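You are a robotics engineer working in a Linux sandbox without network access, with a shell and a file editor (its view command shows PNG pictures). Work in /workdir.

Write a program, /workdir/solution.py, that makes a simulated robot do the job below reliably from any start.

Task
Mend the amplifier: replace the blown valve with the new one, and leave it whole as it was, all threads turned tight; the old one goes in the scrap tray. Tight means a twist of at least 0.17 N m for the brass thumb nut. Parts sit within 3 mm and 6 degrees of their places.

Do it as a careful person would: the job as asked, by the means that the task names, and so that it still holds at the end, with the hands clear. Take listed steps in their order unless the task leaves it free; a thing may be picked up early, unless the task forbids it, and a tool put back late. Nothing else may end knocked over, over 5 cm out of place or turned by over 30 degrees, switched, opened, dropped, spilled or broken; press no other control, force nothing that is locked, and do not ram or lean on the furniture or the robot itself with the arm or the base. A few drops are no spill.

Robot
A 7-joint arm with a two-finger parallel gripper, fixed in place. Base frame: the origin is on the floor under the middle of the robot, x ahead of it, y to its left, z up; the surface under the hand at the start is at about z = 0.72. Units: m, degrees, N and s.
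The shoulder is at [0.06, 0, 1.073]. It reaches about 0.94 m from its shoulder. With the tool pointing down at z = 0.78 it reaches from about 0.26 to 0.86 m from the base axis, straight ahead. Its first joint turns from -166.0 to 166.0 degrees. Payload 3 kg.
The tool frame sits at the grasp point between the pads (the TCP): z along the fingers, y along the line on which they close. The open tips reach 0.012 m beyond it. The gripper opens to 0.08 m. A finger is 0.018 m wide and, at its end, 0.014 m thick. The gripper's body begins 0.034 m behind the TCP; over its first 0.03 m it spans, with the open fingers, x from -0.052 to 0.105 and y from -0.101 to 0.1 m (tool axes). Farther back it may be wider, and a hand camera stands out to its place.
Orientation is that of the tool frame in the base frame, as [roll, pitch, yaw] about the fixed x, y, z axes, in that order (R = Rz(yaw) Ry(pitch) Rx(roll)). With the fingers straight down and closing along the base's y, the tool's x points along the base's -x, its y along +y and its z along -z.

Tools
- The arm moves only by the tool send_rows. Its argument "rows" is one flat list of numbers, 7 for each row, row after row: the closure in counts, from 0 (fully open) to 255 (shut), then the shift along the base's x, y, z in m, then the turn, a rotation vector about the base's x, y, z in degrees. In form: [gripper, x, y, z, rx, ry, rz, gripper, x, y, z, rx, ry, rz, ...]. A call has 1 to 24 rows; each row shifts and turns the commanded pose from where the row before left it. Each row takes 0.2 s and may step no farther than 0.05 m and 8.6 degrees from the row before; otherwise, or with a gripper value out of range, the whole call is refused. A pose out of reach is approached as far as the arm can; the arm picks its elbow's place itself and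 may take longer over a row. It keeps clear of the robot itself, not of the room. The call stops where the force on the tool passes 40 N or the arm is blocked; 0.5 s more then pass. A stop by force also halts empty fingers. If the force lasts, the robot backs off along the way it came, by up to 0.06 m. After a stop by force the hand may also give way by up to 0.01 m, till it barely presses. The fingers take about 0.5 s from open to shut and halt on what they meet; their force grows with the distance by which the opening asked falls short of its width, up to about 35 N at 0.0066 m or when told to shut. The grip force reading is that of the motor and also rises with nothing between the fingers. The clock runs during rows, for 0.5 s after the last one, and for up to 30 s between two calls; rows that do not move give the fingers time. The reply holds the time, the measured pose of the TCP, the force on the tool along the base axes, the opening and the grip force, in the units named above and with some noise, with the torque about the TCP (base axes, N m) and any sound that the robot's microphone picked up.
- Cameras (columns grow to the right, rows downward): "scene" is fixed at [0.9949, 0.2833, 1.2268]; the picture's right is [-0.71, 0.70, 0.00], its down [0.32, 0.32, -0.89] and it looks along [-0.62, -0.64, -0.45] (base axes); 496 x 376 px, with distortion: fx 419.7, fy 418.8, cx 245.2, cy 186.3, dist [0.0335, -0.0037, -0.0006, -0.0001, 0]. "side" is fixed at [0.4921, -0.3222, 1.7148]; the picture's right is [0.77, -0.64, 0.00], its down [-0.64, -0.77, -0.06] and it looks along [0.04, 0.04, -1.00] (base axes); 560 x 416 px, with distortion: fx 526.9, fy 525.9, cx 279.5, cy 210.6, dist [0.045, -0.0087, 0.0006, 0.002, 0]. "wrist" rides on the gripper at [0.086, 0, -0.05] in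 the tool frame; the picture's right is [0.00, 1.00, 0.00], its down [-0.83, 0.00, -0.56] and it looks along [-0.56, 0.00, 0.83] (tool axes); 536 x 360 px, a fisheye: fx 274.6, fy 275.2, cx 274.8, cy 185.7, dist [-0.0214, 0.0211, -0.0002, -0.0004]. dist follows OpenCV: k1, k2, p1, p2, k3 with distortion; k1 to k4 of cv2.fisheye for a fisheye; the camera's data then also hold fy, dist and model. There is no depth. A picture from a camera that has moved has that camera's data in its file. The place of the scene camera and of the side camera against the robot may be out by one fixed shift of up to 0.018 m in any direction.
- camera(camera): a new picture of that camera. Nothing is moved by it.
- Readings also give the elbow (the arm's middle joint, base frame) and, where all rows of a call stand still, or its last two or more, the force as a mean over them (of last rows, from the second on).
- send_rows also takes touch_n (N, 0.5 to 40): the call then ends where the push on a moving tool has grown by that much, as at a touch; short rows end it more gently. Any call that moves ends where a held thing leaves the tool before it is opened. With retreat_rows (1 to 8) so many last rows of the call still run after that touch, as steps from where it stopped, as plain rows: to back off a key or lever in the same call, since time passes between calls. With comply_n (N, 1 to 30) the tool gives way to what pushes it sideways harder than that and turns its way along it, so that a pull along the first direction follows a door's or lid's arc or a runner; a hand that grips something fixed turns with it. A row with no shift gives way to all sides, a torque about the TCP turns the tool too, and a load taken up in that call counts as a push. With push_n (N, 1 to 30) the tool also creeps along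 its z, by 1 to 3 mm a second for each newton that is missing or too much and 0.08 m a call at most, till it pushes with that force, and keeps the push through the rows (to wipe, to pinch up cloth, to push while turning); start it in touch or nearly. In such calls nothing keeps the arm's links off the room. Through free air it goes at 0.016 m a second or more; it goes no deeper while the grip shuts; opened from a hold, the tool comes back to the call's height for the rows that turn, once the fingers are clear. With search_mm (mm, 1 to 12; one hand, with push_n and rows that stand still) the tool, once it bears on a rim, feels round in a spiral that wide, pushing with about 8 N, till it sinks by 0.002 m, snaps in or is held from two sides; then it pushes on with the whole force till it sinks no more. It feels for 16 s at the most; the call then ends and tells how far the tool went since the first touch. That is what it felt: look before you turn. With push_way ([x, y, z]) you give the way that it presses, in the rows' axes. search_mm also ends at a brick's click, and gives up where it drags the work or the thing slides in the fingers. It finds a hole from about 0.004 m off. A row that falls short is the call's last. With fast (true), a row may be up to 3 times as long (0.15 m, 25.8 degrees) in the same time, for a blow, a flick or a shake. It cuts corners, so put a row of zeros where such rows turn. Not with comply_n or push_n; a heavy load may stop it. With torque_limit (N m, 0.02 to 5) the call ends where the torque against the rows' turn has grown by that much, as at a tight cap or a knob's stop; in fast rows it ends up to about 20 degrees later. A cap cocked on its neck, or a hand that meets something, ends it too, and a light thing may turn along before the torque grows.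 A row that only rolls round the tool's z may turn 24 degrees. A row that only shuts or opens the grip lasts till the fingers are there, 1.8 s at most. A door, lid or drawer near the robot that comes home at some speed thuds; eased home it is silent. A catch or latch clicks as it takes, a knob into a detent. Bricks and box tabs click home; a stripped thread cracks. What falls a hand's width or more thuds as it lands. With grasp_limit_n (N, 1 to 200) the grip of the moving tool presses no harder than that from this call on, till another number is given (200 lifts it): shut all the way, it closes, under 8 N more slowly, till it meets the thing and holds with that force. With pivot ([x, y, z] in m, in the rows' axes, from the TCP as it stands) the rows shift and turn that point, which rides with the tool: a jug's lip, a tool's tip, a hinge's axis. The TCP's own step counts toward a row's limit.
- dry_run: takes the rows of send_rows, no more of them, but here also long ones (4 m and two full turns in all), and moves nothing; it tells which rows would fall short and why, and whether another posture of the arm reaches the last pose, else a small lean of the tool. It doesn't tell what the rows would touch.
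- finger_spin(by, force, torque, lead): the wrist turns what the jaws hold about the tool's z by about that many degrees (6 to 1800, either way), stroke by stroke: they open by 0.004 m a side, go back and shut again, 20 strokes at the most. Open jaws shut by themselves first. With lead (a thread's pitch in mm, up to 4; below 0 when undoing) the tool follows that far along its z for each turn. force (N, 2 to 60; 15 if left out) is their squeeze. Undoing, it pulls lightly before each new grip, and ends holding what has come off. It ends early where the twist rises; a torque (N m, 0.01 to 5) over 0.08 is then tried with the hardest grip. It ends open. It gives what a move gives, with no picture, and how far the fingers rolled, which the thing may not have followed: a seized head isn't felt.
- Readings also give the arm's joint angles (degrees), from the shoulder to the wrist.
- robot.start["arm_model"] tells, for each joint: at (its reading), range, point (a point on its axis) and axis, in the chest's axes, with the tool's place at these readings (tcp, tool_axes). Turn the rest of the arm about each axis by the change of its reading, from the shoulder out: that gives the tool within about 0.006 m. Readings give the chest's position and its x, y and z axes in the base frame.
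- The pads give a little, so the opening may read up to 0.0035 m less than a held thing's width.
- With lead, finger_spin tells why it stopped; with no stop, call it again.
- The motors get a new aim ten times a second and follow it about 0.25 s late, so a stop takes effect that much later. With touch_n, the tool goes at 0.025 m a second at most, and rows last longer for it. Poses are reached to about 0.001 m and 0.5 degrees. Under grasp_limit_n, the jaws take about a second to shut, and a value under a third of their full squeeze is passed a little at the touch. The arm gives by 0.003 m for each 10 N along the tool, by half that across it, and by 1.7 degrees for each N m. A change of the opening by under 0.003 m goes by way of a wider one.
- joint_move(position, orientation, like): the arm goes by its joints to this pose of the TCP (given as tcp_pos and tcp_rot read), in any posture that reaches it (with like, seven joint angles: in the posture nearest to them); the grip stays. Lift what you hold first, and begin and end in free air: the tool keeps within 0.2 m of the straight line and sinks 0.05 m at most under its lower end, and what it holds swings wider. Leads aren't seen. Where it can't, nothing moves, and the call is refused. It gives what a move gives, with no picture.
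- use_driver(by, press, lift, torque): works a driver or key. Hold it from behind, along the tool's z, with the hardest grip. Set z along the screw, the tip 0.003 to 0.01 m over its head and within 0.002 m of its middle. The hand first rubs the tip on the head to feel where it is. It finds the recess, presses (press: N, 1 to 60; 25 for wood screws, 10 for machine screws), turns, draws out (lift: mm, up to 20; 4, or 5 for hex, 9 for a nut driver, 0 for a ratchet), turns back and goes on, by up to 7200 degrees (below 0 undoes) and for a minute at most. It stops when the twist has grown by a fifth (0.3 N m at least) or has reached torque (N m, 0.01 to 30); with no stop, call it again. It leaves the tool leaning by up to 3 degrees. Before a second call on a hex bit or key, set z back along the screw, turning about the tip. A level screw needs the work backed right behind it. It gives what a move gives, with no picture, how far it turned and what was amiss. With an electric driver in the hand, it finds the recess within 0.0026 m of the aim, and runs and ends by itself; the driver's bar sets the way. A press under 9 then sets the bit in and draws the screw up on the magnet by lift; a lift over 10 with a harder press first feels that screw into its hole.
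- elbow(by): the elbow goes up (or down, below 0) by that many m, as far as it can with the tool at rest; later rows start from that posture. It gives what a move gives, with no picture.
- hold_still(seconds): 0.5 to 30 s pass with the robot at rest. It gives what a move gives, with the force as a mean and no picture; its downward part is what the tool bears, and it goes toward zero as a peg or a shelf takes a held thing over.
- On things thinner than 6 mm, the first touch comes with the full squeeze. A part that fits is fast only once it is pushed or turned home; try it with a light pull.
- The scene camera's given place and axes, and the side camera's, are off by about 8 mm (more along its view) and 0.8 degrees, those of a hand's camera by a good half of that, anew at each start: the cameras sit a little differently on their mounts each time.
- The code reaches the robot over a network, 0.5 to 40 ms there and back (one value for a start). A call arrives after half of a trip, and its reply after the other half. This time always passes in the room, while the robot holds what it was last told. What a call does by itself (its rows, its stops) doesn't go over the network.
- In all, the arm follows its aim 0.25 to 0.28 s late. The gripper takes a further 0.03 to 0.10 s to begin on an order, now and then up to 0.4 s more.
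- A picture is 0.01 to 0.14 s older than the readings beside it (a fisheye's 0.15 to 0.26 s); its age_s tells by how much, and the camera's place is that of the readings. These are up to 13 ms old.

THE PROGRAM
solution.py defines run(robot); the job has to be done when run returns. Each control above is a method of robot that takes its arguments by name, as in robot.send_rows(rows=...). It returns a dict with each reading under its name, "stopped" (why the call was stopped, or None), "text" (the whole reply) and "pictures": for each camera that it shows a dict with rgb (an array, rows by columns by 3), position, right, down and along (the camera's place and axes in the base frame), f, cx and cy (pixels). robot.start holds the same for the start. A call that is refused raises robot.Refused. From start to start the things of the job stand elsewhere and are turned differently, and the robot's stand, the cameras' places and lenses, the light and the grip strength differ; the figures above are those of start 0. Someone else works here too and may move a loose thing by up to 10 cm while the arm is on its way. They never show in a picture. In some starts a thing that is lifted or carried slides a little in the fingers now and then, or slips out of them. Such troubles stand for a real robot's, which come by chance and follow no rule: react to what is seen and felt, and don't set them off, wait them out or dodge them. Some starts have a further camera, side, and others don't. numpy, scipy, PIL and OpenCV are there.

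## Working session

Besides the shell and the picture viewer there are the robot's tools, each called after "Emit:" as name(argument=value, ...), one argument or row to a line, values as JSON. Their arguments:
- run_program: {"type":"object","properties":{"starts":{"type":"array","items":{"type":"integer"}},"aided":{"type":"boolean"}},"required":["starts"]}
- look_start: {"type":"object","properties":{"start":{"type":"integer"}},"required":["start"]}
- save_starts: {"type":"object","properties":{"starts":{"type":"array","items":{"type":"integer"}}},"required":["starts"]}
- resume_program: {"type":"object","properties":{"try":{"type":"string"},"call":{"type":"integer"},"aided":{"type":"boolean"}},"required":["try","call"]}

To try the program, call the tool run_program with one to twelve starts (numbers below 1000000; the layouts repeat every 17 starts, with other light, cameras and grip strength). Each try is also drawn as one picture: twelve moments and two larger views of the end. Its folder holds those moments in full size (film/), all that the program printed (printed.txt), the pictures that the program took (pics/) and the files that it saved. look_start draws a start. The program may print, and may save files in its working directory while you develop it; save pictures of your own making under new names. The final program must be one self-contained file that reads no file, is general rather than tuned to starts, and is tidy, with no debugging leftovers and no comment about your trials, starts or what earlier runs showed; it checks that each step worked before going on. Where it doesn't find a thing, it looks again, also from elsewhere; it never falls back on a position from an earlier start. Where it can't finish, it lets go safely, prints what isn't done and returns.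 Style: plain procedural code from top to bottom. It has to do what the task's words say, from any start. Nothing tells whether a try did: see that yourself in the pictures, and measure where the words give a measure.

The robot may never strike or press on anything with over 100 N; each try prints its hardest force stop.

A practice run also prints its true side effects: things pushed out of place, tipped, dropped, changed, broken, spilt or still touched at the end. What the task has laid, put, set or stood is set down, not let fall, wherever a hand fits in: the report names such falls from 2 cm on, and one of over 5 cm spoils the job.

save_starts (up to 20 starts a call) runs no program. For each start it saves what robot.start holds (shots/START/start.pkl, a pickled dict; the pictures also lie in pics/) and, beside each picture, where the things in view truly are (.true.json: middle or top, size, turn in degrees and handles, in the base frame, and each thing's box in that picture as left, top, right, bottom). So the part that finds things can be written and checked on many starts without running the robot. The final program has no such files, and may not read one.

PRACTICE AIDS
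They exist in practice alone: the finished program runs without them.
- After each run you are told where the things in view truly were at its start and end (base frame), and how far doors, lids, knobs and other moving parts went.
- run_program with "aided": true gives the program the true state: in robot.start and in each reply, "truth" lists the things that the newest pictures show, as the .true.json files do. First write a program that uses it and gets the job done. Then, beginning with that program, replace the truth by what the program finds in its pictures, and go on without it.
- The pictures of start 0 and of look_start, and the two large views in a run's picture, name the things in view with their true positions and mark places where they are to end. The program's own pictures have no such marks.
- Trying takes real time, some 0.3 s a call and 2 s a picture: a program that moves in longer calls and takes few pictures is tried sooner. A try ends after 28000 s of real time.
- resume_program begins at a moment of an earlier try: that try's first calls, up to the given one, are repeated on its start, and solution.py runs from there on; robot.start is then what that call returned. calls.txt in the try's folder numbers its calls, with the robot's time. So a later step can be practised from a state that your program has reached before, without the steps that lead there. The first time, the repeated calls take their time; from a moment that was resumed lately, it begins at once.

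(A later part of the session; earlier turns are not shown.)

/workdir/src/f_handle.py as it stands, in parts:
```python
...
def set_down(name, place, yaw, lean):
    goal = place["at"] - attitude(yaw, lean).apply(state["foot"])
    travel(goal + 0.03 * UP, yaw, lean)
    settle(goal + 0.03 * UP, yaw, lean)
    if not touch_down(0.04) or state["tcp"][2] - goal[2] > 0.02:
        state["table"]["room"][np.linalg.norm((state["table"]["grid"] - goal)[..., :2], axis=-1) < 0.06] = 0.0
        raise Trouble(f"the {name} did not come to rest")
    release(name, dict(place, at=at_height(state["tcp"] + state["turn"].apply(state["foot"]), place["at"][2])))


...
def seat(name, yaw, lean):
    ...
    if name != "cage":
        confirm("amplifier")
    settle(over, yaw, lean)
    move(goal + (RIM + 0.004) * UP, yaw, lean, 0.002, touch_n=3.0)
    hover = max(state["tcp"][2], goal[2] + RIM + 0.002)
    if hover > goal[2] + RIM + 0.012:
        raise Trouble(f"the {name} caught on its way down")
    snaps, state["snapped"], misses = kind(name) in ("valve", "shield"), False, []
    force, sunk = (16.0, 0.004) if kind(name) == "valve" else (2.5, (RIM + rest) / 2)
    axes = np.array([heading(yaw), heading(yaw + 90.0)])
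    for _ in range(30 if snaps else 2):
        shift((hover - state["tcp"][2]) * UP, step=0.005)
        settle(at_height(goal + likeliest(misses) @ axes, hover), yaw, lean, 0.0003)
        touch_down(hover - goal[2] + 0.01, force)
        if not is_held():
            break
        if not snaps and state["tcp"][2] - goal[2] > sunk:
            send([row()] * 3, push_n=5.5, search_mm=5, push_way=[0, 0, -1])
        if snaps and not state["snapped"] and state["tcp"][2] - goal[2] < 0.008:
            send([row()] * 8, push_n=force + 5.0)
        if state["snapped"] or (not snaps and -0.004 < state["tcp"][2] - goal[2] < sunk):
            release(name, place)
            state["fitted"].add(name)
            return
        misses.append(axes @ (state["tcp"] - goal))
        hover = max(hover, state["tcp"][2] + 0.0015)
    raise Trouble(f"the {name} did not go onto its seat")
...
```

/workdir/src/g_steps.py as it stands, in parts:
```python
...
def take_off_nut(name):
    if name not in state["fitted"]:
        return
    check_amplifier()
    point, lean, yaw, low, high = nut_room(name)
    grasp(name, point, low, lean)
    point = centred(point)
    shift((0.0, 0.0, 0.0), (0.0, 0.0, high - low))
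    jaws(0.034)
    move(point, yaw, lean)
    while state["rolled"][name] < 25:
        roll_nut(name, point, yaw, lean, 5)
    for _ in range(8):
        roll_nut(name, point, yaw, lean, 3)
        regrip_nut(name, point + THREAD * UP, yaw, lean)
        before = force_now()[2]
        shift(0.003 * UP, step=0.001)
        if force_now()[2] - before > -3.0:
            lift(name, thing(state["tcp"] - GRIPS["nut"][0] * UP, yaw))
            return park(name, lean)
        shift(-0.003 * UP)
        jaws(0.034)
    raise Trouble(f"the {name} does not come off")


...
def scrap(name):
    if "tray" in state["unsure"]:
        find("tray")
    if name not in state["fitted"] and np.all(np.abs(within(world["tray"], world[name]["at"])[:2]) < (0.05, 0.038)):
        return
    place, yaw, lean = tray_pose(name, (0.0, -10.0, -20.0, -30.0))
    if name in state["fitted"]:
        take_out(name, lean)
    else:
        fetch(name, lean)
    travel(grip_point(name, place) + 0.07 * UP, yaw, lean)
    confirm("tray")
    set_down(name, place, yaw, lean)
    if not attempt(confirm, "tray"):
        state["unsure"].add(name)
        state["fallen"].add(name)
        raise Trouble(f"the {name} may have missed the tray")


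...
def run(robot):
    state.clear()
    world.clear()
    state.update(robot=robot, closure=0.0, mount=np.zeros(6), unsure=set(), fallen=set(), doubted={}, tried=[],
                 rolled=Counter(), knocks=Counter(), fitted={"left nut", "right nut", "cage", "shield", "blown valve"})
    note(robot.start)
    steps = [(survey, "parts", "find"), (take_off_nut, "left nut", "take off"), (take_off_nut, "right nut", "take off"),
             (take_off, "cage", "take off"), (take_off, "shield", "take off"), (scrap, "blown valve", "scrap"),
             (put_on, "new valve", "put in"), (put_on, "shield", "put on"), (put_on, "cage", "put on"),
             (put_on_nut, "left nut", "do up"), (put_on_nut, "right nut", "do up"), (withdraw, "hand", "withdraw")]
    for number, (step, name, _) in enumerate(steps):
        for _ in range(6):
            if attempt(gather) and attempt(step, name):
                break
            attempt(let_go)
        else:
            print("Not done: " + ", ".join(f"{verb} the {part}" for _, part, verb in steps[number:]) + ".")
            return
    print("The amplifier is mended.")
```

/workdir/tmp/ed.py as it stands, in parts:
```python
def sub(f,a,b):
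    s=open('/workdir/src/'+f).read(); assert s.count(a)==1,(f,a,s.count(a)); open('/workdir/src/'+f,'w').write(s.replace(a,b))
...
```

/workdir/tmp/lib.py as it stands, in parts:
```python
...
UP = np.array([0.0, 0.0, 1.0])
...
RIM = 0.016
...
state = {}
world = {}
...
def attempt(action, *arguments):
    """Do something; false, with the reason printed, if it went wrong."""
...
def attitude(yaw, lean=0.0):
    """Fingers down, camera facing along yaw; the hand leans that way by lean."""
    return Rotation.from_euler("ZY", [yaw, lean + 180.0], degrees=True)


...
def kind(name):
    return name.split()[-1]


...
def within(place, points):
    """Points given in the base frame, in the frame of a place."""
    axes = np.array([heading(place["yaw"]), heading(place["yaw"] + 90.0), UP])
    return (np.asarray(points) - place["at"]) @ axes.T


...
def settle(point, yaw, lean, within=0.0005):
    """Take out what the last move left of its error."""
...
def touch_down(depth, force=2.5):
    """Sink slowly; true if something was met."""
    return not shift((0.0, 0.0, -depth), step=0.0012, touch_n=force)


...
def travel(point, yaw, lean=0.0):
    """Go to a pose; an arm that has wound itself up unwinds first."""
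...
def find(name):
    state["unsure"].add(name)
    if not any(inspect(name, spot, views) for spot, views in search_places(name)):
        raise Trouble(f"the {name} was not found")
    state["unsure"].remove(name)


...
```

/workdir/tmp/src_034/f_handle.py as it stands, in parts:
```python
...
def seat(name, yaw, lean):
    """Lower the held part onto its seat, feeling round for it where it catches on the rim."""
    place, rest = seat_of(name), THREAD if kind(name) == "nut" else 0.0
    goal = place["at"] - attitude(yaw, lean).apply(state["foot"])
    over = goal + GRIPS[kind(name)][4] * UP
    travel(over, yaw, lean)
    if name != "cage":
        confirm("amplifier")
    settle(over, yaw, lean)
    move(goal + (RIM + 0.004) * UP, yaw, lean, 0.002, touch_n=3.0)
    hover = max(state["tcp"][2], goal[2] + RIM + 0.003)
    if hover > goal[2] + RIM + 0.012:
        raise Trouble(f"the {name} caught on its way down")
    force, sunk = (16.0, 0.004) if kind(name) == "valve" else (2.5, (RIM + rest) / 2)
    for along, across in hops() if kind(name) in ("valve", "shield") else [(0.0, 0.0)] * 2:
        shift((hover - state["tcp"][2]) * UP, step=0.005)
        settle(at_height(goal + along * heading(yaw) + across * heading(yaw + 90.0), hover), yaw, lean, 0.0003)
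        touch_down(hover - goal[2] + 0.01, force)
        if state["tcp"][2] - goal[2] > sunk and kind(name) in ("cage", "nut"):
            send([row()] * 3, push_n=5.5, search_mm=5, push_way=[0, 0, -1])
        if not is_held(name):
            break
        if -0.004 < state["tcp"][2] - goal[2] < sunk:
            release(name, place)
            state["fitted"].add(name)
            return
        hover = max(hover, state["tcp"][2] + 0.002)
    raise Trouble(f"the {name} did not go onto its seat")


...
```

```bash
cd /workdir && python3 - <<'E'
import sys; sys.path.insert(0,'tmp')
from ed import *
sub('f_handle.py','''    goal = place["at"] - attitude(yaw, lean).apply(state["foot"])
    travel(goal + 0.03 * UP, yaw, lean)
    settle(goal + 0.03 * UP, yaw, lean)
    if not touch_down(0.04) or state["tcp"][2] - goal[2] > 0.02:
''','''    """Lower the held thing till it rests, which is the sooner if it has slid down in the fingers."""
    goal = place["at"] - attitude(yaw, lean).apply(state["foot"])
    travel(goal + 0.032 * UP, yaw, lean)
    settle(goal + 0.032 * UP, yaw, lean)
    if not touch_down(0.042) or state["tcp"][2] - goal[2] > (0.012 if kind(name) == "nut" else 0.026):
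''')
sub('f_handle.py','''    force, sunk = (16.0, 0.004) if kind(name) == "valve" else (2.5, (RIM + rest) / 2)
''','''    force, sunk = {"valve": (16.0, 0.008), "shield": (2.5, 0.013)}.get(kind(name), (2.5, (RIM + rest) / 2))
''')
sub('f_handle.py','''state["tcp"][2] - goal[2] < 0.008:''','''state["tcp"][2] - goal[2] < sunk:''')
sub('g_steps.py','''    if name not in state["fitted"] and np.all(np.abs(within(world["tray"], world[name]["at"])[:2]) < (0.05, 0.038)):
        return
''','''    if name not in state["fitted"]:
        if name in state["unsure"]:
            find(name)
        if np.all(np.abs(within(world["tray"], world[name]["at"])[:2]) < (0.05, 0.038)):
            return
''')
sub('g_steps.py','''        else:
            print("Not done''','''        else:
            attempt(withdraw, "hand")
            print("Not done''')
E
grep -h "release" runs/049*/log.txt runs/050*/log.txt | grep -v "0.768\|0.769\|0.770" | sed 's/.*c[0-9]* \[//; s/\].*//' | awk '{print $3}' | sort -n | sed -n '1,3p;$p'; grep -h "release" runs/04[2-9]*/log.txt runs/050*/log.txt | grep -E " L\)| INV\)" | cut -c1-90 | head -20
```

```text
-1.2
-0.4
-0.3
9.4
  release (0.2964 0.3959 0.720 y2.0 INV) t379 c21 [ 0.  0. -0.] y2 l0 F [-0.2, -0.3, 0.6] 
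  release (0.2949 0.3955 0.720 y-43.3 L) t414 c42 [0.  0.  0.6] y137 l-30 F [1.2, 0.9, 1.0
  release (0.2954 0.3953 0.720 y138.2 INV) t473 c75 [0.  0.  3.1] y138 l-30 F [0.4, -0.5, 
  release (0.2948 0.3960 0.720 y137.9 L) t532 c108 [0.  0.  2.2] y137 l-30 F [0.0, 0.3, 0.
  release (0.6540 0.0555 0.720 y329.4 INV) t685 c195 [0. 0. 0.] y-30 l-0 F [0.1, 0.1, 1.4]
  release (0.6544 -0.0831 0.720 y-265.6 L) t722 c218 [0.  0.  0.4] y-86 l-30 F [-0.5, 0.1,
  release (0.6538 -0.0835 0.720 y-86.3 INV) t784 c251 [0.  0.  2.5] y-86 l-30 F [-0.1, 0.7
  release (0.6538 -0.0844 0.720 y-86.1 L) t835 c280 [0.  0.  1.9] y-86 l-30 F [0.4, -0.3, 
  release (0.4341 0.2544 0.720 y-35.3 L) t987 c369 [0.  0.  7.3] y145 l-30 F [-0.1, -0.2, 
  release (0.4332 0.2341 0.720 y144.4 INV) t1050 c403 [0.  0.  0.9] y144 l-42 F [0.1, -0.4
  release (0.4344 0.2545 0.720 y144.5 L) t1106 c432 [0.  0.  6.5] y145 l-30 F [0.5, 0.4, 0
  release (0.5431 0.3217 0.720 y449.6 L) t426 c230 [ 0.   0.  -0.1] y90 l-0 F [0.3, -0.2, 
  release (0.3228 0.4252 0.720 y6.0 L) t750 c449 [0.  0.  1.4] y171 l-10 F [-0.6, -0.1, 0.
  release (0.4215 -0.2891 0.720 y-69.8 INV) t577 c321 [0.  0.  1.5] y-70 l-10 F [-0.2, 0.0
  release (0.5006 -0.1271 0.720 y64.8 L) t1082 c611 [0.  0.  0.8] y65 l-30 F [0.7, 0.6, 0.
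  release (0.5110 -0.1026 0.720 y88.5 L) t154 c88 [ 0.   0.  -2.2] y-92 l-30 F [-0.2, -0.8
  release (0.3794 -0.3288 0.720 y240.5 L) t288 c161 [ 0.   0.  -2.6] y-120 l-20 F [0.8, 0.
  release (0.0889 0.4660 0.720 y82.0 L) t613 c345 [ 0.   0.  -0.2] y82 l-0 F [-0.5, 0.9, 1
  release (0.6253 0.0629 0.720 y2.0 L) t607 c334 [ 0.  0. -1.] y182 l10 F [0.1, 0.1, -0.2]
  release (0.4557 0.2354 0.720 y135.0 L) t594 c329 [0.  0.  0.7] y135 l-0 F [-0.7, -0.8, 0
```

```bash
cd /workdir && python3 - <<'E'
import sys; sys.path.insert(0,'tmp')
from ed import *
sub('f_handle.py','> (0.012 if kind(name) == "nut" else 0.026):','> 0.026:')
E
python3 tmp/mock.py 18 32 2>&1 | cut -c1-100; dev/build.sh dev/x9.py; cp -r src tmp/src_0345
```

```text
The amplifier is mended.
18 t506 cpu 9 lef(-0.01,-0.13 r0.48) rig(0.04,-0.19 r0.51) cag(-0.27,0.14 r0.52) shi(0.10,-0.25 r0.5
The amplifier is mended.
32 t558 cpu 8 lef(0.19,-0.11 r0.57) rig(0.17,-0.21 r0.49) cag(0.33,-0.09 r0.56) shi(0.11,-0.27 r0.46
```

Emit:
run_program(
  starts=[87,88,90,91,92,94,95,96],
  aided=true,
)

```text
start 87: the program ran to its end; ended at 523 s after 340 calls; force stops 0; side effects: none; picture: runs/051_start87/film.png
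truly, at the start (base frame, m): practice amplifier middle [0.643, 0.285, 0.775], turned -87.0 degrees; valve cage middle [0.614, 0.284, 0.812], turned -87.0 degrees; tall output valve middle [0.614, 0.28, 0.807], turned -87.0 degrees; tall output valve middle [0.616, 0.24, 0.807], turned -87.0 degrees; new valve middle [0.512, 0.535, 0.748], turned -131.0 degrees; valve shield middle [0.611, 0.328, 0.799], turned -87.0 degrees; brass thumb nut middle [0.607, 0.389, 0.777], turned -87.0 degrees; brass thumb nut middle [0.62, 0.178, 0.777], turned -87.0 degrees; blown valve middle [0.611, 0.328, 0.797], turned -87.0 degrees; scrap tray top [0.856, 0.124, 0.724], turned -31.0 degrees
truly, at the end (base frame, m): practice amplifier middle [0.645, 0.287, 0.775], turned -88.0 degrees; valve cage middle [0.622, 0.033, 0.764], turned -177.0 degrees; tall output valve middle [0.616, 0.282, 0.807], turned -88.0 degrees; tall output valve middle [0.617, 0.242, 0.807], turned -88.0 degrees; new valve middle [0.627, 0.372, 0.779], turned 160.0 degrees; valve shield middle [0.403, 0.313, 0.751], turned -87.0 degrees; brass thumb nut middle [0.484, 0.274, 0.727], turned -99.0 degrees; brass thumb nut middle [0.504, 0.133, 0.727], turned 15.0 degrees; blown valve middle [0.837, 0.121, 0.752], turned 9.0 degrees; scrap tray top [0.856, 0.124, 0.724], turned -31.0 degrees; spare valve holder middle [0.426, 0.438, 0.733], turned -16.0 degrees; boom microphone middle [0.919, 0.325, 1.007], turned 135.0 degrees
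Trouble: the hand was stopped on its way.
Trouble: the fingers met something beside the new valve.
Trouble: there is no room for the hand at the new valve.
Trouble: there is no room for the hand at the new valve.
Trouble: there is no room for the hand at the new valve.
Trouble: there is no room for the hand at the new valve.
Not done: put in the new valve, put on the shield, put on the cage, do up the left nut, do up the right nut, withdraw the hand.

start 88: the program ran to its end; ended at 1254 s after 849 calls; force stops 1, the hardest at 40 N; side effects: none; picture: runs/051_start88/film.png
truly, at the start (base frame, m): practice amplifier middle [0.578, 0.512, 0.775], turned -58.0 degrees; valve cage middle [0.552, 0.496, 0.812], turned -58.0 degrees; tall output valve middle [0.554, 0.493, 0.807], turned -58.0 degrees; tall output valve middle [0.575, 0.459, 0.807], turned -58.0 degrees; new valve middle [0.381, 0.616, 0.748], turned 160.0 degrees; valve shield middle [0.529, 0.534, 0.799], turned -58.0 degrees; brass thumb nut middle [0.497, 0.587, 0.777], turned -58.0 degrees; brass thumb nut middle [0.608, 0.406, 0.777], turned -58.0 degrees; blown valve middle [0.529, 0.534, 0.797], turned -58.0 degrees; scrap tray top [0.706, 0.271, 0.724], turned -51.0 degrees; spare valve holder middle [0.293, 0.645, 0.733], turned -52.0 degrees
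truly, at the end (base frame, m): practice amplifier middle [0.576, 0.511, 0.775], turned -58.0 degrees; valve cage middle [0.55, 0.494, 0.812], turned -58.0 degrees; tall output valve middle [0.552, 0.491, 0.807], turned -58.0 degrees; tall output valve middle [0.574, 0.457, 0.807], turned -58.0 degrees; new valve middle [0.527, 0.532, 0.797], turned 132.0 degrees; valve shield middle [0.527, 0.532, 0.799], turned 171.0 degrees; brass thumb nut middle [0.494, 0.584, 0.777], turned -26.0 degrees; brass thumb nut middle [0.607, 0.405, 0.777], turned -40.0 degrees; blown valve middle [0.707, 0.27, 0.752], turned -7.0 degrees; scrap tray top [0.706, 0.271, 0.724], turned -51.0 degrees; boom microphone middle [0.778, 0.467, 1.007], turned 135.0 degrees; scrap tray middle [0.706, 0.271, 0.734], turned -51.0 degrees
Trouble: the left nut did not come up with the hand.
Trouble: the right nut did not come up with the hand.
Trouble: the cage did not come up with the hand.
Trouble: the shield did not come up with the hand.
Trouble: the cage is not where it was.
Trouble: the hand was stopped at the right nut.
The amplifier is mended.

start 90: the program ran to its end; ended at 1279 s after 848 calls; force stops 0; side effects: none; picture: runs/051_start90/film.png
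truly, at the start (base frame, m): practice amplifier middle [0.134, -0.497, 0.775], turned -115.0 degrees; valve cage middle [0.107, -0.484, 0.812], turned -115.0 degrees; tall output valve middle [0.105, -0.488, 0.807], turned -115.0 degrees; tall output valve middle [0.089, -0.524, 0.807], turned -115.0 degrees; new valve middle [0.339, -0.613, 0.748], turned -21.0 degrees; valve shield middle [0.126, -0.444, 0.799], turned -115.0 degrees; brass thumb nut middle [0.152, -0.388, 0.777], turned -115.0 degrees; brass thumb nut middle [0.062, -0.58, 0.777], turned -115.0 degrees; blown valve middle [0.126, -0.444, 0.797], turned -115.0 degrees; scrap tray top [0.293, -0.715, 0.724], turned -59.0 degrees; boom microphone middle [0.255, -0.849, 1.007], turned 45.0 degrees
truly, at the end (base frame, m): practice amplifier middle [0.133, -0.496, 0.775], turned -115.0 degrees; valve cage middle [0.105, -0.483, 0.812], turned -115.0 degrees; tall output valve middle [0.104, -0.487, 0.807], turned -115.0 degrees; tall output valve middle [0.087, -0.523, 0.807], turned -115.0 degrees; new valve middle [0.125, -0.443, 0.797], turned -104.0 degrees; valve shield middle [0.125, -0.443, 0.799], turned -115.0 degrees; brass thumb nut middle [0.152, -0.387, 0.777], turned -43.0 degrees; brass thumb nut middle [0.061, -0.579, 0.777], turned 11.0 degrees; blown valve middle [0.294, -0.715, 0.752], turned -71.0 degrees; scrap tray top [0.293, -0.715, 0.724], turned -59.0 degrees; boom microphone middle [0.255, -0.849, 1.007], turned 45.0 degrees
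Trouble: the right nut did not come up with the hand.
Trouble: the hand was stopped on its way.
Trouble: the hand was stopped on its way.
Trouble: the hand was stopped on its way.
Trouble: the new valve did not come up with the hand.
Trouble: the new valve is not where it was.
Trouble: the shield did not come up with the hand.
Trouble: the cage did not come up with the hand.
The amplifier is mended.

start 91: the program ran to its end; ended at 1087 s after 813 calls; force stops 0; side effects: none; picture: runs/051_start91/film.png
truly, at the start (base frame, m): practice amplifier middle [0.667, 0.267, 0.775], turned -46.0 degrees; valve cage middle [0.646, 0.246, 0.812], turned -46.0 degrees; tall output valve middle [0.649, 0.243, 0.807], turned -46.0 degrees; tall output valve middle [0.677, 0.215, 0.807], turned -46.0 degrees; new valve middle [0.535, 0.415, 0.748], turned 79.0 degrees; valve shield middle [0.615, 0.278, 0.799], turned -46.0 degrees; brass thumb nut middle [0.572, 0.322, 0.777], turned -46.0 degrees; brass thumb nut middle [0.72, 0.17, 0.777], turned -46.0 degrees; scrap tray top [0.871, 0.094, 0.724], turned -43.0 degrees
truly, at the end (base frame, m): practice amplifier middle [0.666, 0.266, 0.775], turned -45.0 degrees; valve cage middle [0.655, 0.251, 0.827], turned -45.0 degrees; tall output valve middle [0.648, 0.242, 0.807], turned -45.0 degrees; tall output valve middle [0.676, 0.214, 0.807], turned -45.0 degrees; new valve middle [0.614, 0.276, 0.797], turned 35.0 degrees; valve shield middle [0.614, 0.277, 0.799], turned -135.0 degrees; brass thumb nut middle [0.556, 0.156, 0.727], turned 120.0 degrees; brass thumb nut middle [0.615, 0.095, 0.727], turned 129.0 degrees; blown valve middle [0.838, 0.104, 0.752], turned 7.0 degrees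; scrap tray top [0.871, 0.094, 0.724], turned -43.0 degrees; spare valve holder middle [0.468, 0.468, 0.733], turned -35.0 degrees
Trouble: the hand was stopped on its way.
Trouble: the hand was stopped on its way.
Trouble: the hand was stopped on its way.
Trouble: the cage is not where it was.
Trouble: the cage was not found.
Trouble: the cage was not found.
Trouble: the cage was not found.
Trouble: the cage was not found.
Not done: put on the cage, do up the left nut, do up the right nut, withdraw the hand.

start 92: the program ran to its end; ended at 1176 s after 776 calls; force stops 0; side effects: none; picture: runs/051_start92/film.png
truly, at the start (base frame, m): practice amplifier middle [0.719, -0.107, 0.775], turned -106.0 degrees; valve cage middle [0.69, -0.099, 0.812], turned -106.0 degrees; tall output valve middle [0.689, -0.103, 0.807], turned -106.0 degrees; tall output valve middle [0.678, -0.142, 0.807], turned -106.0 degrees; new valve middle [0.581, 0.189, 0.731], turned -176.0 degrees; valve shield middle [0.702, -0.057, 0.799], turned -106.0 degrees; brass thumb nut middle [0.718, 0.003, 0.777], turned -106.0 degrees; brass thumb nut middle [0.661, -0.201, 0.777], turned -106.0 degrees; blown valve middle [0.702, -0.057, 0.797], turned -106.0 degrees; scrap tray top [0.663, -0.347, 0.724], turned -84.0 degrees
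truly, at the end (base frame, m): practice amplifier middle [0.717, -0.108, 0.775], turned -105.0 degrees; valve cage middle [0.688, -0.1, 0.812], turned -105.0 degrees; tall output valve middle [0.687, -0.104, 0.807], turned -105.0 degrees; tall output valve middle [0.677, -0.142, 0.807], turned -105.0 degrees; new valve middle [0.7, -0.057, 0.797], turned -30.0 degrees; valve shield middle [0.7, -0.057, 0.799], turned 124.0 degrees; brass thumb nut middle [0.716, 0.003, 0.777], turned -180.0 degrees; brass thumb nut middle [0.66, -0.202, 0.777], turned -138.0 degrees; blown valve middle [0.665, -0.348, 0.752], turned -59.0 degrees; scrap tray top [0.663, -0.347, 0.724], turned -84.0 degrees; boom microphone middle [0.83, -0.32, 1.007], turned 90.0 degrees; scrap tray middle [0.663, -0.347, 0.734], turned -84.0 degrees; spare valve holder middle [0.61, 0.107, 0.733], turned -87.0 degrees
Trouble: the left nut did not come up with the hand.
Trouble: the right nut did not come up with the hand.
Trouble: the cage did not come up with the hand.
Trouble: the shield did not come up with the hand.
The amplifier is mended.

start 94: the program ran to its end; ended at 1491 s after 970 calls; force stops 0; side effects: none; picture: runs/051_start94/film.png
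truly, at the start (base frame, m): practice amplifier middle [0.618, -0.224, 0.775], turned -100.0 degrees; valve cage middle [0.589, -0.219, 0.812], turned -100.0 degrees; tall output valve middle [0.588, -0.223, 0.807], turned -100.0 degrees; tall output valve middle [0.581, -0.263, 0.807], turned -100.0 degrees; new valve middle [0.423, -0.04, 0.748], turned -165.0 degrees; valve shield middle [0.596, -0.176, 0.799], turned -100.0 degrees; brass thumb nut middle [0.607, -0.115, 0.777], turned -100.0 degrees; brass thumb nut middle [0.57, -0.324, 0.777], turned -100.0 degrees; scrap tray top [0.574, -0.462, 0.724], turned -107.0 degrees; spare valve holder middle [0.598, 0.113, 0.733], turned -69.0 degrees
truly, at the end (base frame, m): practice amplifier middle [0.618, -0.225, 0.775], turned -100.0 degrees; valve cage middle [0.588, -0.221, 0.812], turned -100.0 degrees; tall output valve middle [0.588, -0.224, 0.807], turned -100.0 degrees; tall output valve middle [0.581, -0.263, 0.807], turned -100.0 degrees; new valve middle [0.596, -0.177, 0.797], turned 164.0 degrees; valve shield middle [0.596, -0.177, 0.799], turned -49.0 degrees; brass thumb nut middle [0.606, -0.115, 0.777], turned 42.0 degrees; brass thumb nut middle [0.571, -0.324, 0.777], turned 177.0 degrees; blown valve middle [0.576, -0.463, 0.752], turned -42.0 degrees; scrap tray top [0.574, -0.462, 0.724], turned -107.0 degrees; boom microphone middle [0.78, -0.37, 1.007], turned 90.0 degrees; scrap tray middle [0.574, -0.462, 0.734], turned -107.0 degrees
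Trouble: the right nut did not come up with the hand.
Trouble: the hand was stopped on its way.
Trouble: the hand was stopped on its way.
Trouble: the hand was stopped on its way.
Trouble: the new valve did not come up with the hand.
Trouble: the shield did not come up with the hand.
Trouble: the cage did not come up with the hand.
Trouble: the left nut did not come up with the hand.
Trouble: the hand was stopped on its way.
Trouble: the right nut did not come up with the hand.
The amplifier is mended.

start 95: the program ran to its end; ended at 1629 s after 1065 calls; force stops 0; side effects: none; picture: runs/051_start95/film.png
truly, at the start (base frame, m): practice amplifier middle [0.545, 0.374, 0.775], turned -69.0 degrees; valve cage middle [0.517, 0.363, 0.812], turned -69.0 degrees; tall output valve middle [0.518, 0.359, 0.807], turned -69.0 degrees; tall output valve middle [0.533, 0.322, 0.807], turned -69.0 degrees; new valve middle [0.413, 0.668, 0.748], turned 167.0 degrees; valve shield middle [0.501, 0.404, 0.799], turned -69.0 degrees; brass thumb nut middle [0.478, 0.461, 0.777], turned -69.0 degrees; brass thumb nut middle [0.555, 0.264, 0.777], turned -69.0 degrees; blown valve middle [0.501, 0.404, 0.797], turned -69.0 degrees; scrap tray top [0.73, 0.215, 0.724], turned -34.0 degrees
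truly, at the end (base frame, m): practice amplifier middle [0.542, 0.371, 0.775], turned -68.0 degrees; valve cage middle [0.515, 0.359, 0.812], turned -68.0 degrees; tall output valve middle [0.516, 0.356, 0.807], turned -68.0 degrees; tall output valve middle [0.531, 0.319, 0.807], turned -68.0 degrees; new valve middle [0.498, 0.401, 0.797], turned -21.0 degrees; valve shield middle [0.498, 0.401, 0.799], turned -68.0 degrees; brass thumb nut middle [0.475, 0.459, 0.777], turned 123.0 degrees; brass thumb nut middle [0.554, 0.262, 0.777], turned 58.0 degrees; blown valve middle [0.731, 0.216, 0.752], turned -12.0 degrees; scrap tray top [0.73, 0.215, 0.724], turned -34.0 degrees; boom microphone middle [0.849, 0.396, 1.007], turned 135.0 degrees; scrap tray middle [0.73, 0.215, 0.734], turned -34.0 degrees
Trouble: the hand was stopped on its way.
Trouble: the hand was stopped on its way.
Trouble: the cage is not where it was.
Trouble: the hand was stopped on its way.
Trouble: the hand was stopped on its way.
Trouble: the hand was stopped on its way.
The amplifier is mended.

start 96: the program ran to its end; ended at 489 s after 343 calls; force stops 0; side effects: none; picture: runs/051_start96/film.png
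truly, at the start (base frame, m): practice amplifier middle [0.546, 0.374, 0.775], turned -105.0 degrees; valve cage middle [0.517, 0.382, 0.812], turned -105.0 degrees; tall output valve middle [0.516, 0.378, 0.807], turned -105.0 degrees; tall output valve middle [0.505, 0.339, 0.807], turned -105.0 degrees; new valve middle [0.375, 0.462, 0.748], turned -67.0 degrees; valve shield middle [0.528, 0.424, 0.799], turned -105.0 degrees; brass thumb nut middle [0.545, 0.484, 0.777], turned -105.0 degrees; brass thumb nut middle [0.489, 0.28, 0.777], turned -105.0 degrees; blown valve middle [0.528, 0.424, 0.797], turned -105.0 degrees; scrap tray top [0.823, 0.276, 0.724], turned -104.0 degrees; spare valve holder middle [0.467, 0.581, 0.733], turned -61.0 degrees
truly, at the end (base frame, m): practice amplifier middle [0.546, 0.374, 0.775], turned -105.0 degrees; valve cage middle [0.527, 0.374, 0.827], turned -102.0 degrees; tall output valve middle [0.516, 0.378, 0.807], turned -105.0 degrees; tall output valve middle [0.506, 0.339, 0.807], turned -105.0 degrees; new valve middle [0.375, 0.462, 0.748], turned -67.0 degrees; valve shield middle [0.528, 0.424, 0.799], turned -105.0 degrees; brass thumb nut middle [0.489, 0.173, 0.727], turned 139.0 degrees; brass thumb nut middle [0.568, 0.133, 0.727], turned 30.0 degrees; blown valve middle [0.528, 0.424, 0.797], turned -105.0 degrees; scrap tray top [0.823, 0.276, 0.724], turned -104.0 degrees; spare valve holder middle [0.467, 0.581, 0.733], turned -61.0 degrees
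Trouble: the left nut did not come up with the hand.
Trouble: the right nut did not come up with the hand.
Trouble: the cage did not come up with the hand.
Trouble: the cage is not where it was.
Trouble: the fingers met something beside the cage.
Trouble: the cage is not where it was.
Trouble: the fingers met something beside the cage.
Trouble: the cage is not where it was.
Not done: take off the cage, take off the shield, scrap the blown valve, put in the new valve, put on the shield, put on the cage, do up the left nut, do up the right nut, withdraw the hand.
```

```bash
cd /workdir; sed -n '/== take_off cage/,$p' runs/051_start96/log.txt | cut -c1-200 | head -42; echo ------; sed -n '/## DROP over cage/,$p' runs/051_start91/log.txt | cut -c1-200 | head -24; echo -----;  sed -n '/## DROP over new/,$p' runs/051_start87/log.txt | cut -c1-220 | head -24
```

```text
== take_off cage t399 c219 real 483
  amp w037 (0.5176 0.3817 0.720 y254.5) 0.76 e 0.2 -29.4 y-0.5
  confirm amplifier w038 0.40 near 0.45 at 6.4 e 0.2 -29.4 y-0.5 
  grasped t419 c233 [-0.5  0.3  0.3] y75 l-0 F [-0.4, -0.04, 0.71] Tz -0.05 w 0.0522 q3 -7 q6 35 
## DROP lift cage
  dropped t427 c239 [0.5179 0.3821 0.934 ] y75 l0 F [0.11, 0.34, -0.06] Tz -0.01 w 0.0 q3 -7 q6 46 
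!! take_off:cage/lift:cage: the cage did not come up with the hand t427 c239 [0.5179 0.3821 0.934 ] y75 l0 F [0.11, 0.34, -0.06] Tz -0.01 w 0.0 q3 -7 q6 46 
let_go t427 c239 [0.5179 0.3821 0.934 ] y75 l0 F [0.11, 0.34, -0.06] Tz -0.01 w 0.0 q3 -7 q6 46 
  top 19.5
== bring_over cage t432 c245 real 519
  confirm cage w039 0.01 near 0.29 at 12.7 e -7.4 7.7 tz 0.827 tilt 11 ty -102.0 
!! bring_over:cage/grasp:cage/confirm:cage: the cage is not where it was t434 c247 [0.5183 0.3819 0.9038] y75 l0 F [0.36, -0.34, 0.05] Tz -0.02 w 0.0633 q3 -6 q6 42 
let_go t434 c247 [0.5183 0.3819 0.9038] y75 l0 F [0.36, -0.34, 0.05] Tz -0.02 w 0.0633 q3 -6 q6 42 
  top 19.8
== bring_over cage t440 c253 real 527
  confirm cage w040 0.01 near 0.27 at 12.7 e -7.4 7.7 tz 0.827 tilt 12 ty -102.0 
!! bring_over:cage/grasp:cage: the fingers met something beside the cage t447 c260 [0.5173 0.3821 0.8797] y74 l0 F [-0.5, 0.0, -0.2] Tz 0.01 w 0.063 q3 -5 q6 40 ['row 11: touch']
let_go t447 c260 [0.5173 0.3821 0.8797] y74 l0 F [-0.5, 0.0, -0.2] Tz 0.01 w 0.063 q3 -5 q6 40 ['row 11: touch']
  top 19.9
== bring_over cage t454 c267 real 542
  confirm cage w041 -0.07 near 0.21 at 12.7 e -8.4 7.7 tz 0.827 tilt 13 ty -102.0 
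!! bring_over:cage/grasp:cage/confirm:cage: the cage is not where it was t457 c269 [0.5163 0.3814 0.904 ] y75 l-10 F [0.32, -0.16, -0.51] Tz -0.05 w 0.0633 q3 -1 q6 31 
let_go t457 c269 [0.5163 0.3814 0.904 ] y75 l-10 F [0.32, -0.16, -0.51] Tz -0.05 w 0.0633 q3 -1 q6 31 
  top 19.9
== bring_over cage t464 c276 real 552
  confirm cage w042 -0.07 near 0.23 at 12.7 e -8.4 7.7 tz 0.827 tilt 13 ty -102.0 
!! bring_over:cage/grasp:cage: the fingers met something beside the cage t473 c283 [0.5177 0.3814 0.8807] y75 l-10 F [0.1, 0.4, -0.1] Tz -0.02 w 0.0631 q3 2 q6 27 ['row 11: touch']
let_go t473 c283 [0.5177 0.3814 0.8807] y75 l-10 F [0.1, 0.4, -0.1] Tz -0.02 w 0.0631 q3 2 q6 27 ['row 11: touch']
  top 20.0
== bring_over cage t481 c290 real 570
  confirm cage w043 -0.03 near 0.19 at 8.7 e -9.4 7.7 tz 0.827 tilt 14 ty -102.0 
!! bring_over:cage/grasp:cage/confirm:cage: the cage is not where it was t484 c292 [0.5163 0.3814 0.905 ] y75 l-20 F [-0.28, -0.18, 0.01] Tz -0.01 w 0.0633 q3 10 q6 20 
let_go t484 c292 [0.5163 0.3814 0.905 ] y75 l-20 F [-0.28, -0.18, 0.01] Tz -0.01 w 0.0633 q3 10 q6 20 
END t 489.0 real 579
------
## DROP over cage
  dropped t650 c400 [0.6456 0.2437 0.9386] y-45 l-0 F [-0.14, -0.28, -0.07] Tz 0.0 w 0.0 q3 -26 q6 51 
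!! put_on:cage/seat:cage: the hand was stopped on its way t650 c400 [0.6456 0.2437 0.9386] y-45 l-0 F [-0.14, -0.28, -0.07] Tz 0.0 w 0.0 q3 -26 q6 51 
let_go t650 c400 [0.6456 0.2437 0.9386] y-45 l-0 F [-0.14, -0.28, -0.07] Tz 0.0 w 0.0 q3 -26 q6 51 
   send t655 c403 [0.6475 0.2494 0.8883] y-45 l0 F [0.1, 0.2, 0.7] Tz 0.0 w 0.0 q3 -23 q6 46 ['heard: pop', 'row 3: touch']
  top 20.0
== bring_over cage t656 c406 real 846
  confirm cage w043 0.06 near 0.25 at 11.7 e -10.7 -6.7 tz 0.827 tilt 16 ty -45.0 
!! bring_over:cage/grasp:cage/confirm:cage: the cage is not where it was t657 c408 [0.6454 0.2438 0.9054] y-46 l-0 F [-0.15, -0.1, -0.18] Tz -0.01 w 0.063 q3 -24 q6 47 
let_go t657 c408 [0.6454 0.2438 0.9054] y-46 l-0 F [-0.15, -0.1, -0.18] Tz -0.01 w 0.063 q3 -24 q6 47 
  top 20.5
== find cage t663 c414 real 856
  cand cage w047 0.27(0.6893 0.2308 0.768 y132.0) 0.27(0.6803 0.2413 0.768 y135.0) 0.23(0.6248 0.2983 0.768 y144.0)
  inspect cage False False False
  cand cage w050 0.34(1.0433 0.2923 0.720 y-6.0) 0.22(0.9893 0.2998 0.720 y168.0) 0.17(1.0283 0.3013 0.720 y18.0)
  cand cage w054 0.17(0.6076 0.2569 0.768 y120.0) 0.15(0.5956 0.2929 0.768 y162.0) 0.13(0.5836 0.2674 0.768 y87.0)
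  inspect cage False False False
  cand cage w058 0.20(0.7076 0.2200 0.768 y114.0) 0.16(0.7091 0.1885 0.768 y180.0) 0.14(0.7121 0.2065 0.768 y111.0)
  inspect cage False False False
  cand cage w061 0.41(0.7013 0.6193 0.720 y132.0) 0.35(0.7133 0.5833 0.720 y132.0) 0.18(0.9833 0.2833 0.720 y30.0)
  cand cage w063 0.31(0.6968 0.6163 0.720 y138.0) 0.17(0.7223 0.5938 0.720 y162.0)
  inspect cage False False False
  cand cage w065 0.34(0.7043 0.6103 0.720 y138.0) 0.14(0.7283 0.5773 0.720 y60.0) 0.10(0.7103 0.5983 0.720 y24.0)
  inspect cage False False False
-----
## DROP over new valve
  dropped t386 c219 [0.6098 0.3256 0.8576] y-56 l0 F [-0.22, 0.17, 0.2] Tz 0.01 w 0.0 q3 -44 q6 49 
!! put_on:new valve/seat:new valve: the hand was stopped on its way t386 c219 [0.6098 0.3256 0.8576] y-56 l0 F [-0.22, 0.17, 0.2] Tz 0.01 w 0.0 q3 -44 q6 49 
let_go t386 c219 [0.6098 0.3256 0.8576] y-56 l0 F [-0.22, 0.17, 0.2] Tz 0.01 w 0.0 q3 -44 q6 49 
  top -11.6
== find new valve t397 c225 real 473
  cand new valve w028 0.65(0.6180 0.3662 0.768 y252.0 L) 0.42(0.6236 0.3514 0.768 y117.0 L) 0.29(0.6173 0.3631 0.768 y0.0)
  cand new valve w032 0.54(0.6207 0.3670 0.768 y87.0 L) 0.40(0.6236 0.3508 0.768 y117.0 L) 0.35(0.6180 0.3647 0.768 y0.0)
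  inspect new valve True (0.6191 0.3661 0.768 y81.0 L) e 1.1 -0.9 tz 0.783 tilt 105 ty 163.0
== bring_over new valve t445 c247 real 522
  confirm new valve w035 0.21 near 0.34 at 1.5 e 1.1 -0.9 tz 0.783 tilt 105 ty 163.0 
!! bring_over:new valve/grasp:new valve: the fingers met something beside the new valve t458 c254 [0.6189 0.3666 0.8053] y96 l45 F [0.1, 0.3, 0.5] Tz 0.03 w 0.0467 q3 -29 q6 80 ['row 10: touch']
let_go t458 c254 [0.6189 0.3666 0.8053] y96 l45 F [0.1, 0.3, 0.5] Tz 0.03 w 0.0467 q3 -29 q6 80 ['row 10: touch']
== find new valve t461 c256 real 538
  cand new valve w039 0.79(0.6266 0.3725 0.768 y69.0 L) 0.28(0.6335 0.3548 0.768 y363.0 L) 0.28(0.6221 0.3601 0.768 y0.0)
  inspect new valve True (0.6266 0.3725 0.768 y69.0 L) e -0.4 0.5 tz 0.779 tilt 90 ty 160.0
== bring_over new valve t491 c269 real 575
== put_on new valve t491 c269 real 577
  amp w044 (0.6155 0.2859 0.720 y272.4) 0.73 e -0.1 -29.5 y0.4
== tip_up new valve t502 c275 real 593
== bring_over new valve t502 c275 real 593
!! put_on:new valve: there is no room for the hand at the new valve t502 c275 [0.6249 0.1963 0.896 ] y72 l10 F [-0.08, -0.41, 0.07] Tz 0.01 w 0.0619 q3 -36 q6 51 
let_go t502 c275 [0.6249 0.1963 0.896 ] y72 l10 F [-0.08, -0.41, 0.07] Tz 0.01 w 0.0619 q3 -36 q6 51 
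== bring_over new valve t505 c276 real 596
```

```bash
cd /workdir && for f in runs/04[3-9]*/log.txt runs/05*/log.txt; do awk -v f=$f '/^== (take_off|put_on|scrap)/{s=$2" "$3" "$4} /heard/{ match($0,/heard: [a-z, ]*/); h=substr($0,RSTART,RLENGTH); sub(/ t[0-9]+$/,"",s); print s": "h}' $f; done | sort | uniq -c | sort -rn; grep -B3 -A6 "stopped at the right nut" runs/051_start88/log.txt | cut -c1-220;  grep -B3 -A4 "cage is not where" runs/051_start{88,95}/log.txt | cut -c26-200
```

```text
     95 put_on shield: heard: snap
     79 take_off shield: heard: pop
     72 put_on new valve: heard: snap
     49 scrap blown valve: heard: pop
     20 take_off cage: heard: pop
     11 take_off cage: heard: thud
      8 put_on_nut left nut: heard: thud
      8 put_on shield: heard: pop
      7 take_off shield: heard: snap
      4 take_off shield: heard: thud
      2 take_off cage: heard: thud, thud
      1 put_on cage: heard: pop
  confirm amplifier w086 0.38 near 0.42 at 7.5 e 0.2 -31.0 y0.5 
  grasped t1153 c692 [ 0.1  0.3 -0.4] y91 l-30 F [0.15, -0.23, -0.15] Tz -0.01 w 0.0239 q3 29 q6 19 
   send t1197 c711 [0.6083 0.3992 0.7853] y92 l-30 F [-2.6, 0.4, 0.0] Tz -0.01 w 0.0272 q3 29 q6 19 ['row 8: the force on the tool passed its limit at 40 N']
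!! put_on_nut:right nut/roll_nut:right nut: the hand was stopped at the right nut t1197 c711 [0.6083 0.3992 0.7853] y92 l-30 F [-2.6, 0.4, 0.0] Tz -0.01 w 0.0272 q3 29 q6 19 ['row 8: the force on the tool passed its limi
let_go t1197 c711 [0.6083 0.3992 0.7853] y92 l-30 F [-2.6, 0.4, 0.0] Tz -0.01 w 0.0272 q3 29 q6 19 ['row 8: the force on the tool passed its limit at 40 N']
== put_on_nut right nut t1200 c713 real 1529
  amp w087 (0.5496 0.4943 0.720 y302.4) 0.73 e 0.5 -30.4 y0.4
  nut_room [-30.  92.  74. 110.]
  confirm amplifier w088 0.63 near 0.63 at 0.0 e 0.5 -30.4 y0.4 
  grasped t1219 c725 [ 0.3  0.5 -0. ] y92 l-30 F [-0.44, -0.01, 0.24] Tz 0.06 w 0.0234 q3 28 q6 19 
== put_on cage t754 c451 real 941
  amp w063 (0.5502 0.4947 0.720 y302.2) 0.75 
  confirm cage w064 0.28 near 0.64 at 7.6  
!! put_on:cage/grasp:cage/confirm:cage: the cage is not where it was t759 c455 [0.4711 0.2247 0.8377] y-12 l-0 F [0.31, -0.83, -0.39] Tz 0.0 w 0.0797 q3 -15 q6 24 
let_go t759 c455 [0.4711 0.2247 0.8377] y-12 l-0 F [0.31, -0.83, -0.39] Tz 0.0 w 0.0797 q3 -15 q6 24 
== put_on cage t760 c456 real 950
  amp w065 (0.5504 0.4946 0.720 y302.2) 0.74 
== find cage t762 c458 real 954

== put_on cage t640 c396 real 825
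  amp w041 (0.5151 0.3599 0.720 y292.0) 0.72 e 0.8 -30.4 y-0.0
  confirm cage w042 -0.08 near 0.04 at 8.7 e -19.0 -55.8 tz 0.764 tilt 0 ty 109.0 
!! put_on:cage/grasp:cage/confirm:cage: the cage is not where it was t646 c400 [0.2666 0.4124 0.8362] y111 l0 F [-0.28, -0.29, -0.31] Tz -0.03 w 0.0796 q3 -15 q6 24 
let_go t646 c400 [0.2666 0.4124 0.8362] y111 l0 F [-0.28, -0.29, -0.31] Tz -0.03 w 0.0796 q3 -15 q6 24 
== put_on cage t647 c401 real 836
  amp w043 (0.5150 0.3600 0.720 y292.1) 0.74 e 0.6 -30.4 y0.1
== find cage t651 c403 real 841
```

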